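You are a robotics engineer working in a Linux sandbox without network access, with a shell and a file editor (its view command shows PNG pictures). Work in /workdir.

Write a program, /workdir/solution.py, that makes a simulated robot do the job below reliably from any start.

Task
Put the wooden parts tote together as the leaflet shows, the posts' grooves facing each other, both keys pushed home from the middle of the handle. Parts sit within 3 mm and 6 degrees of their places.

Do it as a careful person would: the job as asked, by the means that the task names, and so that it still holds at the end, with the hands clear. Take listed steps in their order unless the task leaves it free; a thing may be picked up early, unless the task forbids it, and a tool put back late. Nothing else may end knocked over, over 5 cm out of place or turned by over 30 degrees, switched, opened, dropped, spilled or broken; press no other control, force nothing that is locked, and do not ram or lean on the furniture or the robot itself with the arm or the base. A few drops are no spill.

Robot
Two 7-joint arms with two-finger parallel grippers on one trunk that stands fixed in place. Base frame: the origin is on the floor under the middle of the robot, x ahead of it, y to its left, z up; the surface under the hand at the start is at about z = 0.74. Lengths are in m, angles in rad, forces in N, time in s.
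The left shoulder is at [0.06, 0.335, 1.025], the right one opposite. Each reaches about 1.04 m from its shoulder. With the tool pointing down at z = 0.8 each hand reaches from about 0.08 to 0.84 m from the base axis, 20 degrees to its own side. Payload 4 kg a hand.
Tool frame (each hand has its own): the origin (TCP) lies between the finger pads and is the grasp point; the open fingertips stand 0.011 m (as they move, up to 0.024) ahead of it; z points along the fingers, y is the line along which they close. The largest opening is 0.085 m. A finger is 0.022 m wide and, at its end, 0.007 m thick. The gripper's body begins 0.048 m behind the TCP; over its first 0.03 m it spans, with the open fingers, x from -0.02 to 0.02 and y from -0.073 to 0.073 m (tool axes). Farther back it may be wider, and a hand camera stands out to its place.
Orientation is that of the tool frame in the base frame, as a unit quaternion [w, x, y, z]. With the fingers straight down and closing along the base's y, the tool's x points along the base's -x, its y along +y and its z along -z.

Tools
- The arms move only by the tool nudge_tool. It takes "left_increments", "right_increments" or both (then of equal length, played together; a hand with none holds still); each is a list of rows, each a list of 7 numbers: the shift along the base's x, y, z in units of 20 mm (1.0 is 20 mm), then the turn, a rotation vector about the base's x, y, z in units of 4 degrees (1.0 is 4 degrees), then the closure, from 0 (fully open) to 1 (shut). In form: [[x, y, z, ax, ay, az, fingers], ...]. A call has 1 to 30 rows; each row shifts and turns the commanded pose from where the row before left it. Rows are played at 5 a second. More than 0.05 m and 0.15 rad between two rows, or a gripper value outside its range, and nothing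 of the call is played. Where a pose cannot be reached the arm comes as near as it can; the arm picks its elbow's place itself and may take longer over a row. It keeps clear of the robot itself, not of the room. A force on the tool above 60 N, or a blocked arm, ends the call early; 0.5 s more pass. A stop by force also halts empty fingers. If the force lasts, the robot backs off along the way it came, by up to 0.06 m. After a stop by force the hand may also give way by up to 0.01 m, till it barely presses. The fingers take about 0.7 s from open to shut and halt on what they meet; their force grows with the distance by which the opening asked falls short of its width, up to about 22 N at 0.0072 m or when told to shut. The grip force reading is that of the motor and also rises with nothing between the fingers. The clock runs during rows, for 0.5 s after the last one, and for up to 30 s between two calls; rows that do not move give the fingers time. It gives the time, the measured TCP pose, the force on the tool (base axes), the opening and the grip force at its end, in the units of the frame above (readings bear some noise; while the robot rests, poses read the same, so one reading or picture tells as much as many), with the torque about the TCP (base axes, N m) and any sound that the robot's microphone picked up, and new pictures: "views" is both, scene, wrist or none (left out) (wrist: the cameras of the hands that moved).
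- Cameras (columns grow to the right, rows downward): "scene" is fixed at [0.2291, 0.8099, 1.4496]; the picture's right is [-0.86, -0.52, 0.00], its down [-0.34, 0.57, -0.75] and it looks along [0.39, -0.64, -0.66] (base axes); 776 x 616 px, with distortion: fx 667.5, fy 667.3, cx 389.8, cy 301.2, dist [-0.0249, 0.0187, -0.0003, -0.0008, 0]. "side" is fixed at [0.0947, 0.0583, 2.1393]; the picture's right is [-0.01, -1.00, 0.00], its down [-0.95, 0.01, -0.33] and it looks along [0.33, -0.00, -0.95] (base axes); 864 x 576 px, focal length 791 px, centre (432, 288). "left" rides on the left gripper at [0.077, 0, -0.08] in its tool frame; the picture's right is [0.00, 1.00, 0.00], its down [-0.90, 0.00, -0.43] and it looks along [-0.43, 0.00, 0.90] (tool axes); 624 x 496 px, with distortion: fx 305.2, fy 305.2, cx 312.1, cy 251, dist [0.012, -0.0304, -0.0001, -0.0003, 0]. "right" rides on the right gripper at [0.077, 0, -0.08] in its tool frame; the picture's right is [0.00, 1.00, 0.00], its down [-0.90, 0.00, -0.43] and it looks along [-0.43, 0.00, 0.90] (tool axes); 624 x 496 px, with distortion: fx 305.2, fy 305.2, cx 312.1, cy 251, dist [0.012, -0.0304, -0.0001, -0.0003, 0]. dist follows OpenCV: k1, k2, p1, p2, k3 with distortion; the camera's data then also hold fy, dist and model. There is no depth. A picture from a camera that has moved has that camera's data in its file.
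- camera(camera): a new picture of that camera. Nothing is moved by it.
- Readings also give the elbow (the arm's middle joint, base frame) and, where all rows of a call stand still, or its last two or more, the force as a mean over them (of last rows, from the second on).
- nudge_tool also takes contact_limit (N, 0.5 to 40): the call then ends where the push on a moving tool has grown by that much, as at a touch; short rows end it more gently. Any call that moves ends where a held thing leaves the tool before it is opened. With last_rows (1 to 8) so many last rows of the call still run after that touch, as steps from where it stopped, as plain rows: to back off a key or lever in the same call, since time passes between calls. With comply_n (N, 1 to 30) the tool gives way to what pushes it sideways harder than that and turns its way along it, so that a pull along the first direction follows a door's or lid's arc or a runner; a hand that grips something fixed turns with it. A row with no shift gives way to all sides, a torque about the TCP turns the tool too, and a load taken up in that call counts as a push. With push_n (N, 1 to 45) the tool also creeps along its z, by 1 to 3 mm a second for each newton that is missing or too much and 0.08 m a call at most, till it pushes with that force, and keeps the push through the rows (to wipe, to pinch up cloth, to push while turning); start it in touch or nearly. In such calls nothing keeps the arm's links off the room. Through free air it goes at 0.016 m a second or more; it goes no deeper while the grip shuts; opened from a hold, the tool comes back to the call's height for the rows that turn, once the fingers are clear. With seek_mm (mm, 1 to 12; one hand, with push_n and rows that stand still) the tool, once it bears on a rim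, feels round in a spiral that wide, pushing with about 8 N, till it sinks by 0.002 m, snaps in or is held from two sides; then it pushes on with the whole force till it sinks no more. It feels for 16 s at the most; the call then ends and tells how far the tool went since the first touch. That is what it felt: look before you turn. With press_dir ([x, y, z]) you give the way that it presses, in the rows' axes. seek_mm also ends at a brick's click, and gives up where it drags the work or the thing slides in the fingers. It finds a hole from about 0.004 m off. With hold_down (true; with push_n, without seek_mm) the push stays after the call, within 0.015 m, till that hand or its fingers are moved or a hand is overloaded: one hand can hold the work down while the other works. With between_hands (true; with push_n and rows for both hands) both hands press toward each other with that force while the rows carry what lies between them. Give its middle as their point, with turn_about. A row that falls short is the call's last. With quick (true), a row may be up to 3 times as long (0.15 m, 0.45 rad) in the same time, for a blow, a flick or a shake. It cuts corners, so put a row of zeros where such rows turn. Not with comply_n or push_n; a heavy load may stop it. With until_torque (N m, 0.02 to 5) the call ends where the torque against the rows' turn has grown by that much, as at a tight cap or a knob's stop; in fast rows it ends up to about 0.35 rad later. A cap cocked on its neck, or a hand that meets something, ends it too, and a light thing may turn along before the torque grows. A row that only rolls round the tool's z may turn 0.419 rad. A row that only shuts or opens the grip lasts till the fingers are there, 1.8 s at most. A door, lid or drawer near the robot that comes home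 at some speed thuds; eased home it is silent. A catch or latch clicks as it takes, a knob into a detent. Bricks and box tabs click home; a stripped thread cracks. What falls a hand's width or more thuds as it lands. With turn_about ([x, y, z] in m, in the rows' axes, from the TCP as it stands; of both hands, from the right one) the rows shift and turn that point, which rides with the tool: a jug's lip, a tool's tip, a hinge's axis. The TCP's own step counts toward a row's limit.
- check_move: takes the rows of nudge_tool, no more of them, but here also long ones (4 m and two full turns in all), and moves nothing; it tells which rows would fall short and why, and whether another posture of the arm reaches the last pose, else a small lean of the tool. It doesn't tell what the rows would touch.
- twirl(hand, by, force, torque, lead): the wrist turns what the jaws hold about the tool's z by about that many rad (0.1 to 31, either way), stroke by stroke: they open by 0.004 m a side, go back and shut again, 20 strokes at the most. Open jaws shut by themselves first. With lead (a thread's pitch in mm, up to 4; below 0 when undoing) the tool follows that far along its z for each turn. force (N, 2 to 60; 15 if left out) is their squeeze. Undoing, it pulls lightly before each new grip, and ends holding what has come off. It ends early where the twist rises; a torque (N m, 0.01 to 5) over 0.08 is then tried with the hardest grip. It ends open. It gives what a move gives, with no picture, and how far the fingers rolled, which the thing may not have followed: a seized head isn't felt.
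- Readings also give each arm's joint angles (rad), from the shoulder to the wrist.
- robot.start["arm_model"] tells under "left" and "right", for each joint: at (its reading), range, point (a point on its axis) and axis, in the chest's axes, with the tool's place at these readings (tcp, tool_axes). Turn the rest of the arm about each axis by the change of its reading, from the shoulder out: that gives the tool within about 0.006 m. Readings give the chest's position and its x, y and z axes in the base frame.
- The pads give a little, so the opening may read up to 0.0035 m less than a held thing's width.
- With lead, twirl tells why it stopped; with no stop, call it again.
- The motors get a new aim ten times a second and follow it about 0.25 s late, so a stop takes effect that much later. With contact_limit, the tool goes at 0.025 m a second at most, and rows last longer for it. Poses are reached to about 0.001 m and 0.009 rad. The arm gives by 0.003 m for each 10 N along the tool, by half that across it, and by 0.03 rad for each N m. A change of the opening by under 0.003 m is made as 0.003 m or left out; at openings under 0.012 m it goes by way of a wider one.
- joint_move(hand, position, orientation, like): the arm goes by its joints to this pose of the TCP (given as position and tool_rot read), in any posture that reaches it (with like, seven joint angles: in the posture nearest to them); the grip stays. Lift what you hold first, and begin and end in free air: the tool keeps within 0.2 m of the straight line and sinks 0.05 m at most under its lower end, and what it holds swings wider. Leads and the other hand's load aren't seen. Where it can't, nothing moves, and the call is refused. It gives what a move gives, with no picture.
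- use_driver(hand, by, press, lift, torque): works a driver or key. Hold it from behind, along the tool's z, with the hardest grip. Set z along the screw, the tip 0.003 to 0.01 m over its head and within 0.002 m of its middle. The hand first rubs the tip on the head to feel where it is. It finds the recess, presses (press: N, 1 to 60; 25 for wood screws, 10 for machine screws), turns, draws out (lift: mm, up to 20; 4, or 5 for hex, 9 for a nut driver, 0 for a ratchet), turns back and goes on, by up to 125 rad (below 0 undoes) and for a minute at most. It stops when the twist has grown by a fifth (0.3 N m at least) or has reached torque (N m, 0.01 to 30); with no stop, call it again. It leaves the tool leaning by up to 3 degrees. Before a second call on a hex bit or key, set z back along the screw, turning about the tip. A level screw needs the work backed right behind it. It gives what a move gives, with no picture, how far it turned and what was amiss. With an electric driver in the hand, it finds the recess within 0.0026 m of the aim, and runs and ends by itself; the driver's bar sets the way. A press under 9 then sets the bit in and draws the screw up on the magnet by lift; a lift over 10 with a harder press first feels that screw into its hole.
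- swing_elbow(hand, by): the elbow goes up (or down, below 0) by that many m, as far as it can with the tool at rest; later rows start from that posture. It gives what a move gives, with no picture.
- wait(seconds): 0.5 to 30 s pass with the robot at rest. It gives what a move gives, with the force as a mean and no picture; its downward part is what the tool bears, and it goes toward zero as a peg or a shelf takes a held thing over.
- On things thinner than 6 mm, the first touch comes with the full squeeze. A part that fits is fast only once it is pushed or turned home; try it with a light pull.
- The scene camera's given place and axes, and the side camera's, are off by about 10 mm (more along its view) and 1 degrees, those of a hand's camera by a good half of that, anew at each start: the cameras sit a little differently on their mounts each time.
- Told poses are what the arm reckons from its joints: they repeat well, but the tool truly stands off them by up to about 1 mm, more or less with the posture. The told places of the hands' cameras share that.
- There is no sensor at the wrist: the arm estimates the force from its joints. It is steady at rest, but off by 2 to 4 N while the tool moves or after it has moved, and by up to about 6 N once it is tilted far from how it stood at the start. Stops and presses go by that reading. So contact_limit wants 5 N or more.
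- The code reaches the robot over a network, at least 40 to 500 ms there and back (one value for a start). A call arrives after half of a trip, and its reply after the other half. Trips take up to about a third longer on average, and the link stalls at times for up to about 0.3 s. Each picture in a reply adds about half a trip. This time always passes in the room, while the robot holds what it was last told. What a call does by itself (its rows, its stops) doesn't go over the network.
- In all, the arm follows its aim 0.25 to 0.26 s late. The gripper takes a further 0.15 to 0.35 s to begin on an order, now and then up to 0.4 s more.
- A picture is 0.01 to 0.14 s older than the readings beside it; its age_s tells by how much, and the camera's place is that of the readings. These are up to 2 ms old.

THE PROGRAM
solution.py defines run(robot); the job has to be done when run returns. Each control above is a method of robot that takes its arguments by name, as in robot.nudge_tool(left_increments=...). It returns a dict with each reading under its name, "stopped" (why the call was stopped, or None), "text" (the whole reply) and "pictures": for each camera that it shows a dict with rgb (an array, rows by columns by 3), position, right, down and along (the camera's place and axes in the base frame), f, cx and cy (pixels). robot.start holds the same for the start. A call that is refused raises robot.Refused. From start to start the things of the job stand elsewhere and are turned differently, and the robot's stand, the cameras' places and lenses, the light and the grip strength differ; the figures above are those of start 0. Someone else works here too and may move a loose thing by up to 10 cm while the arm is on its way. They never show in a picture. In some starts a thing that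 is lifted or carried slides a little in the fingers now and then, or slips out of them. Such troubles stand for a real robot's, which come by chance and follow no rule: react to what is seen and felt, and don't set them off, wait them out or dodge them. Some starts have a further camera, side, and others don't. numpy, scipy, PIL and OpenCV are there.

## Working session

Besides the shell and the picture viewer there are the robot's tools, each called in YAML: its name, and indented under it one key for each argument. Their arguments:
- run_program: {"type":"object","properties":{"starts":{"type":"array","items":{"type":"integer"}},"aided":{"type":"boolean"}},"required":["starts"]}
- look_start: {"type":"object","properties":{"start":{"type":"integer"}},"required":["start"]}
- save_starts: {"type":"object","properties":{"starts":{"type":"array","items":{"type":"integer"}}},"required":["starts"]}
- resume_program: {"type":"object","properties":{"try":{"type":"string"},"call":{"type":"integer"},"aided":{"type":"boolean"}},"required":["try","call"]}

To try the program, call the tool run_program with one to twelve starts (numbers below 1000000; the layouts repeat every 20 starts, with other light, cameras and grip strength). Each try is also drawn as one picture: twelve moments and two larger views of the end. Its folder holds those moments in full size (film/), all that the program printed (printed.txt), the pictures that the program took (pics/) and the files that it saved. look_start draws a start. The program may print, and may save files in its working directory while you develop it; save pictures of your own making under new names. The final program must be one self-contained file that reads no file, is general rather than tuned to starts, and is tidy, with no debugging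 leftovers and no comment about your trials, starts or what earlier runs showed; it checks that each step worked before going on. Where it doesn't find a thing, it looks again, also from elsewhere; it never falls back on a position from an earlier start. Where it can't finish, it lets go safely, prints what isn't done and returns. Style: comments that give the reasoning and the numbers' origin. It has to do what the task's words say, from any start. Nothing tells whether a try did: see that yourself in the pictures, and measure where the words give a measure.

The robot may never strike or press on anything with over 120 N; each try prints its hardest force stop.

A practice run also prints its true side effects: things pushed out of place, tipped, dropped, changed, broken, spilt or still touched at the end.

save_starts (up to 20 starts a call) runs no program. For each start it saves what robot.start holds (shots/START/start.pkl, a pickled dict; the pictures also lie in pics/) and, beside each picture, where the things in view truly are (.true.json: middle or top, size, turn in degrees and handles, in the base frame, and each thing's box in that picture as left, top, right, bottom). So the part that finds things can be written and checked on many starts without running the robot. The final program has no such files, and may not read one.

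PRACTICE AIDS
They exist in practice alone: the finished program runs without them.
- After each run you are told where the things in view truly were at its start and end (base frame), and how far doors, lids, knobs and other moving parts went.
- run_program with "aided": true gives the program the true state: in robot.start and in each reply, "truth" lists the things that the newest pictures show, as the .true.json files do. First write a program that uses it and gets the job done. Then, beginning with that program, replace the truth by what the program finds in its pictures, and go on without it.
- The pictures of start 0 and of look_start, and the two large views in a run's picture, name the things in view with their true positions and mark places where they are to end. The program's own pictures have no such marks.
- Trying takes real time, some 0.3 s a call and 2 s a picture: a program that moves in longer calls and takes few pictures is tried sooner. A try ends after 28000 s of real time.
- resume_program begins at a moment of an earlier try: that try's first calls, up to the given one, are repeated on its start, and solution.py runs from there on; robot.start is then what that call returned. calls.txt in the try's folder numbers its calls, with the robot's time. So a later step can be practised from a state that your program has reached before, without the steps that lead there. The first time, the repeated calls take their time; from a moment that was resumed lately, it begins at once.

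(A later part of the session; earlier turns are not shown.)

View /workdir/v/ends_028.png

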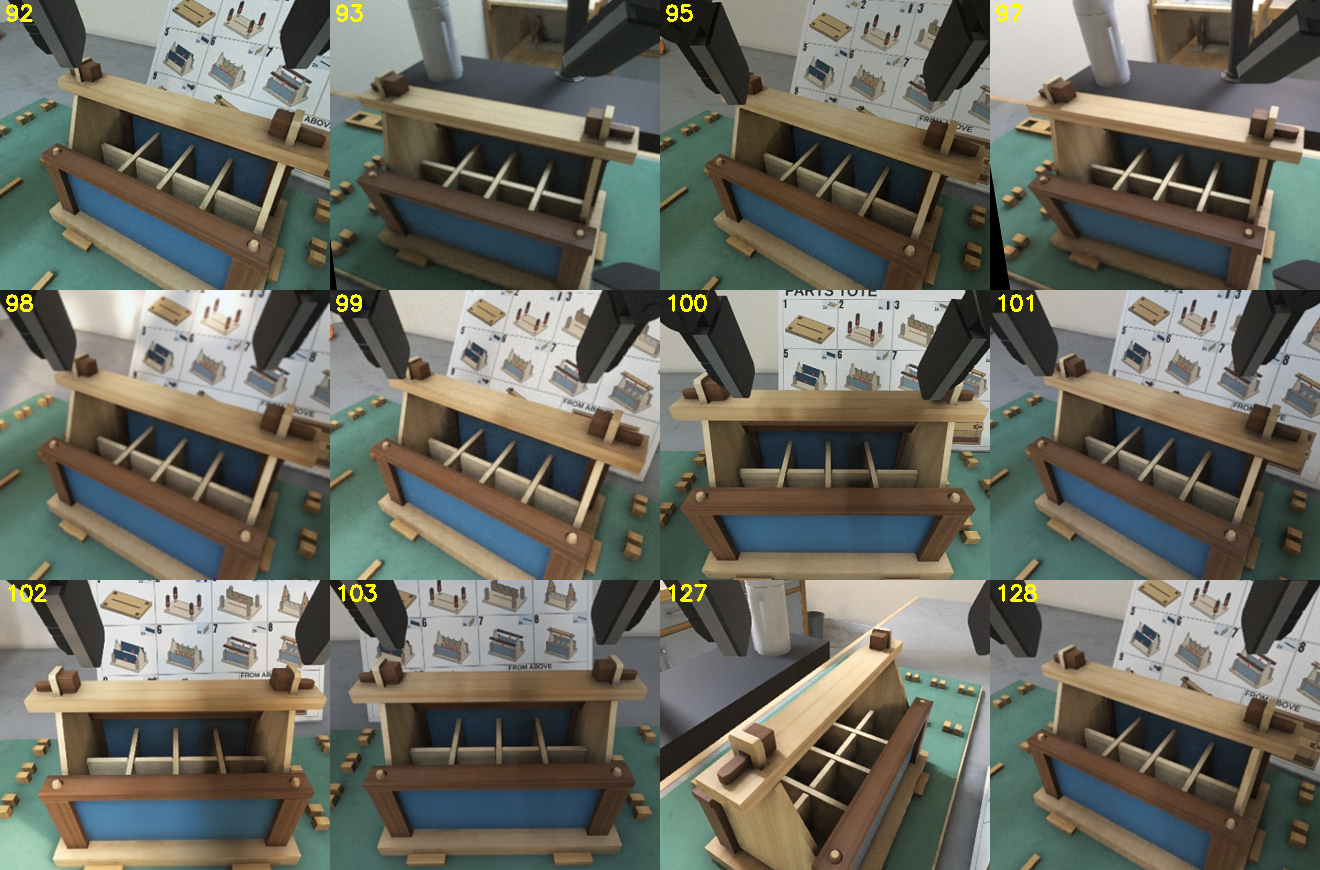

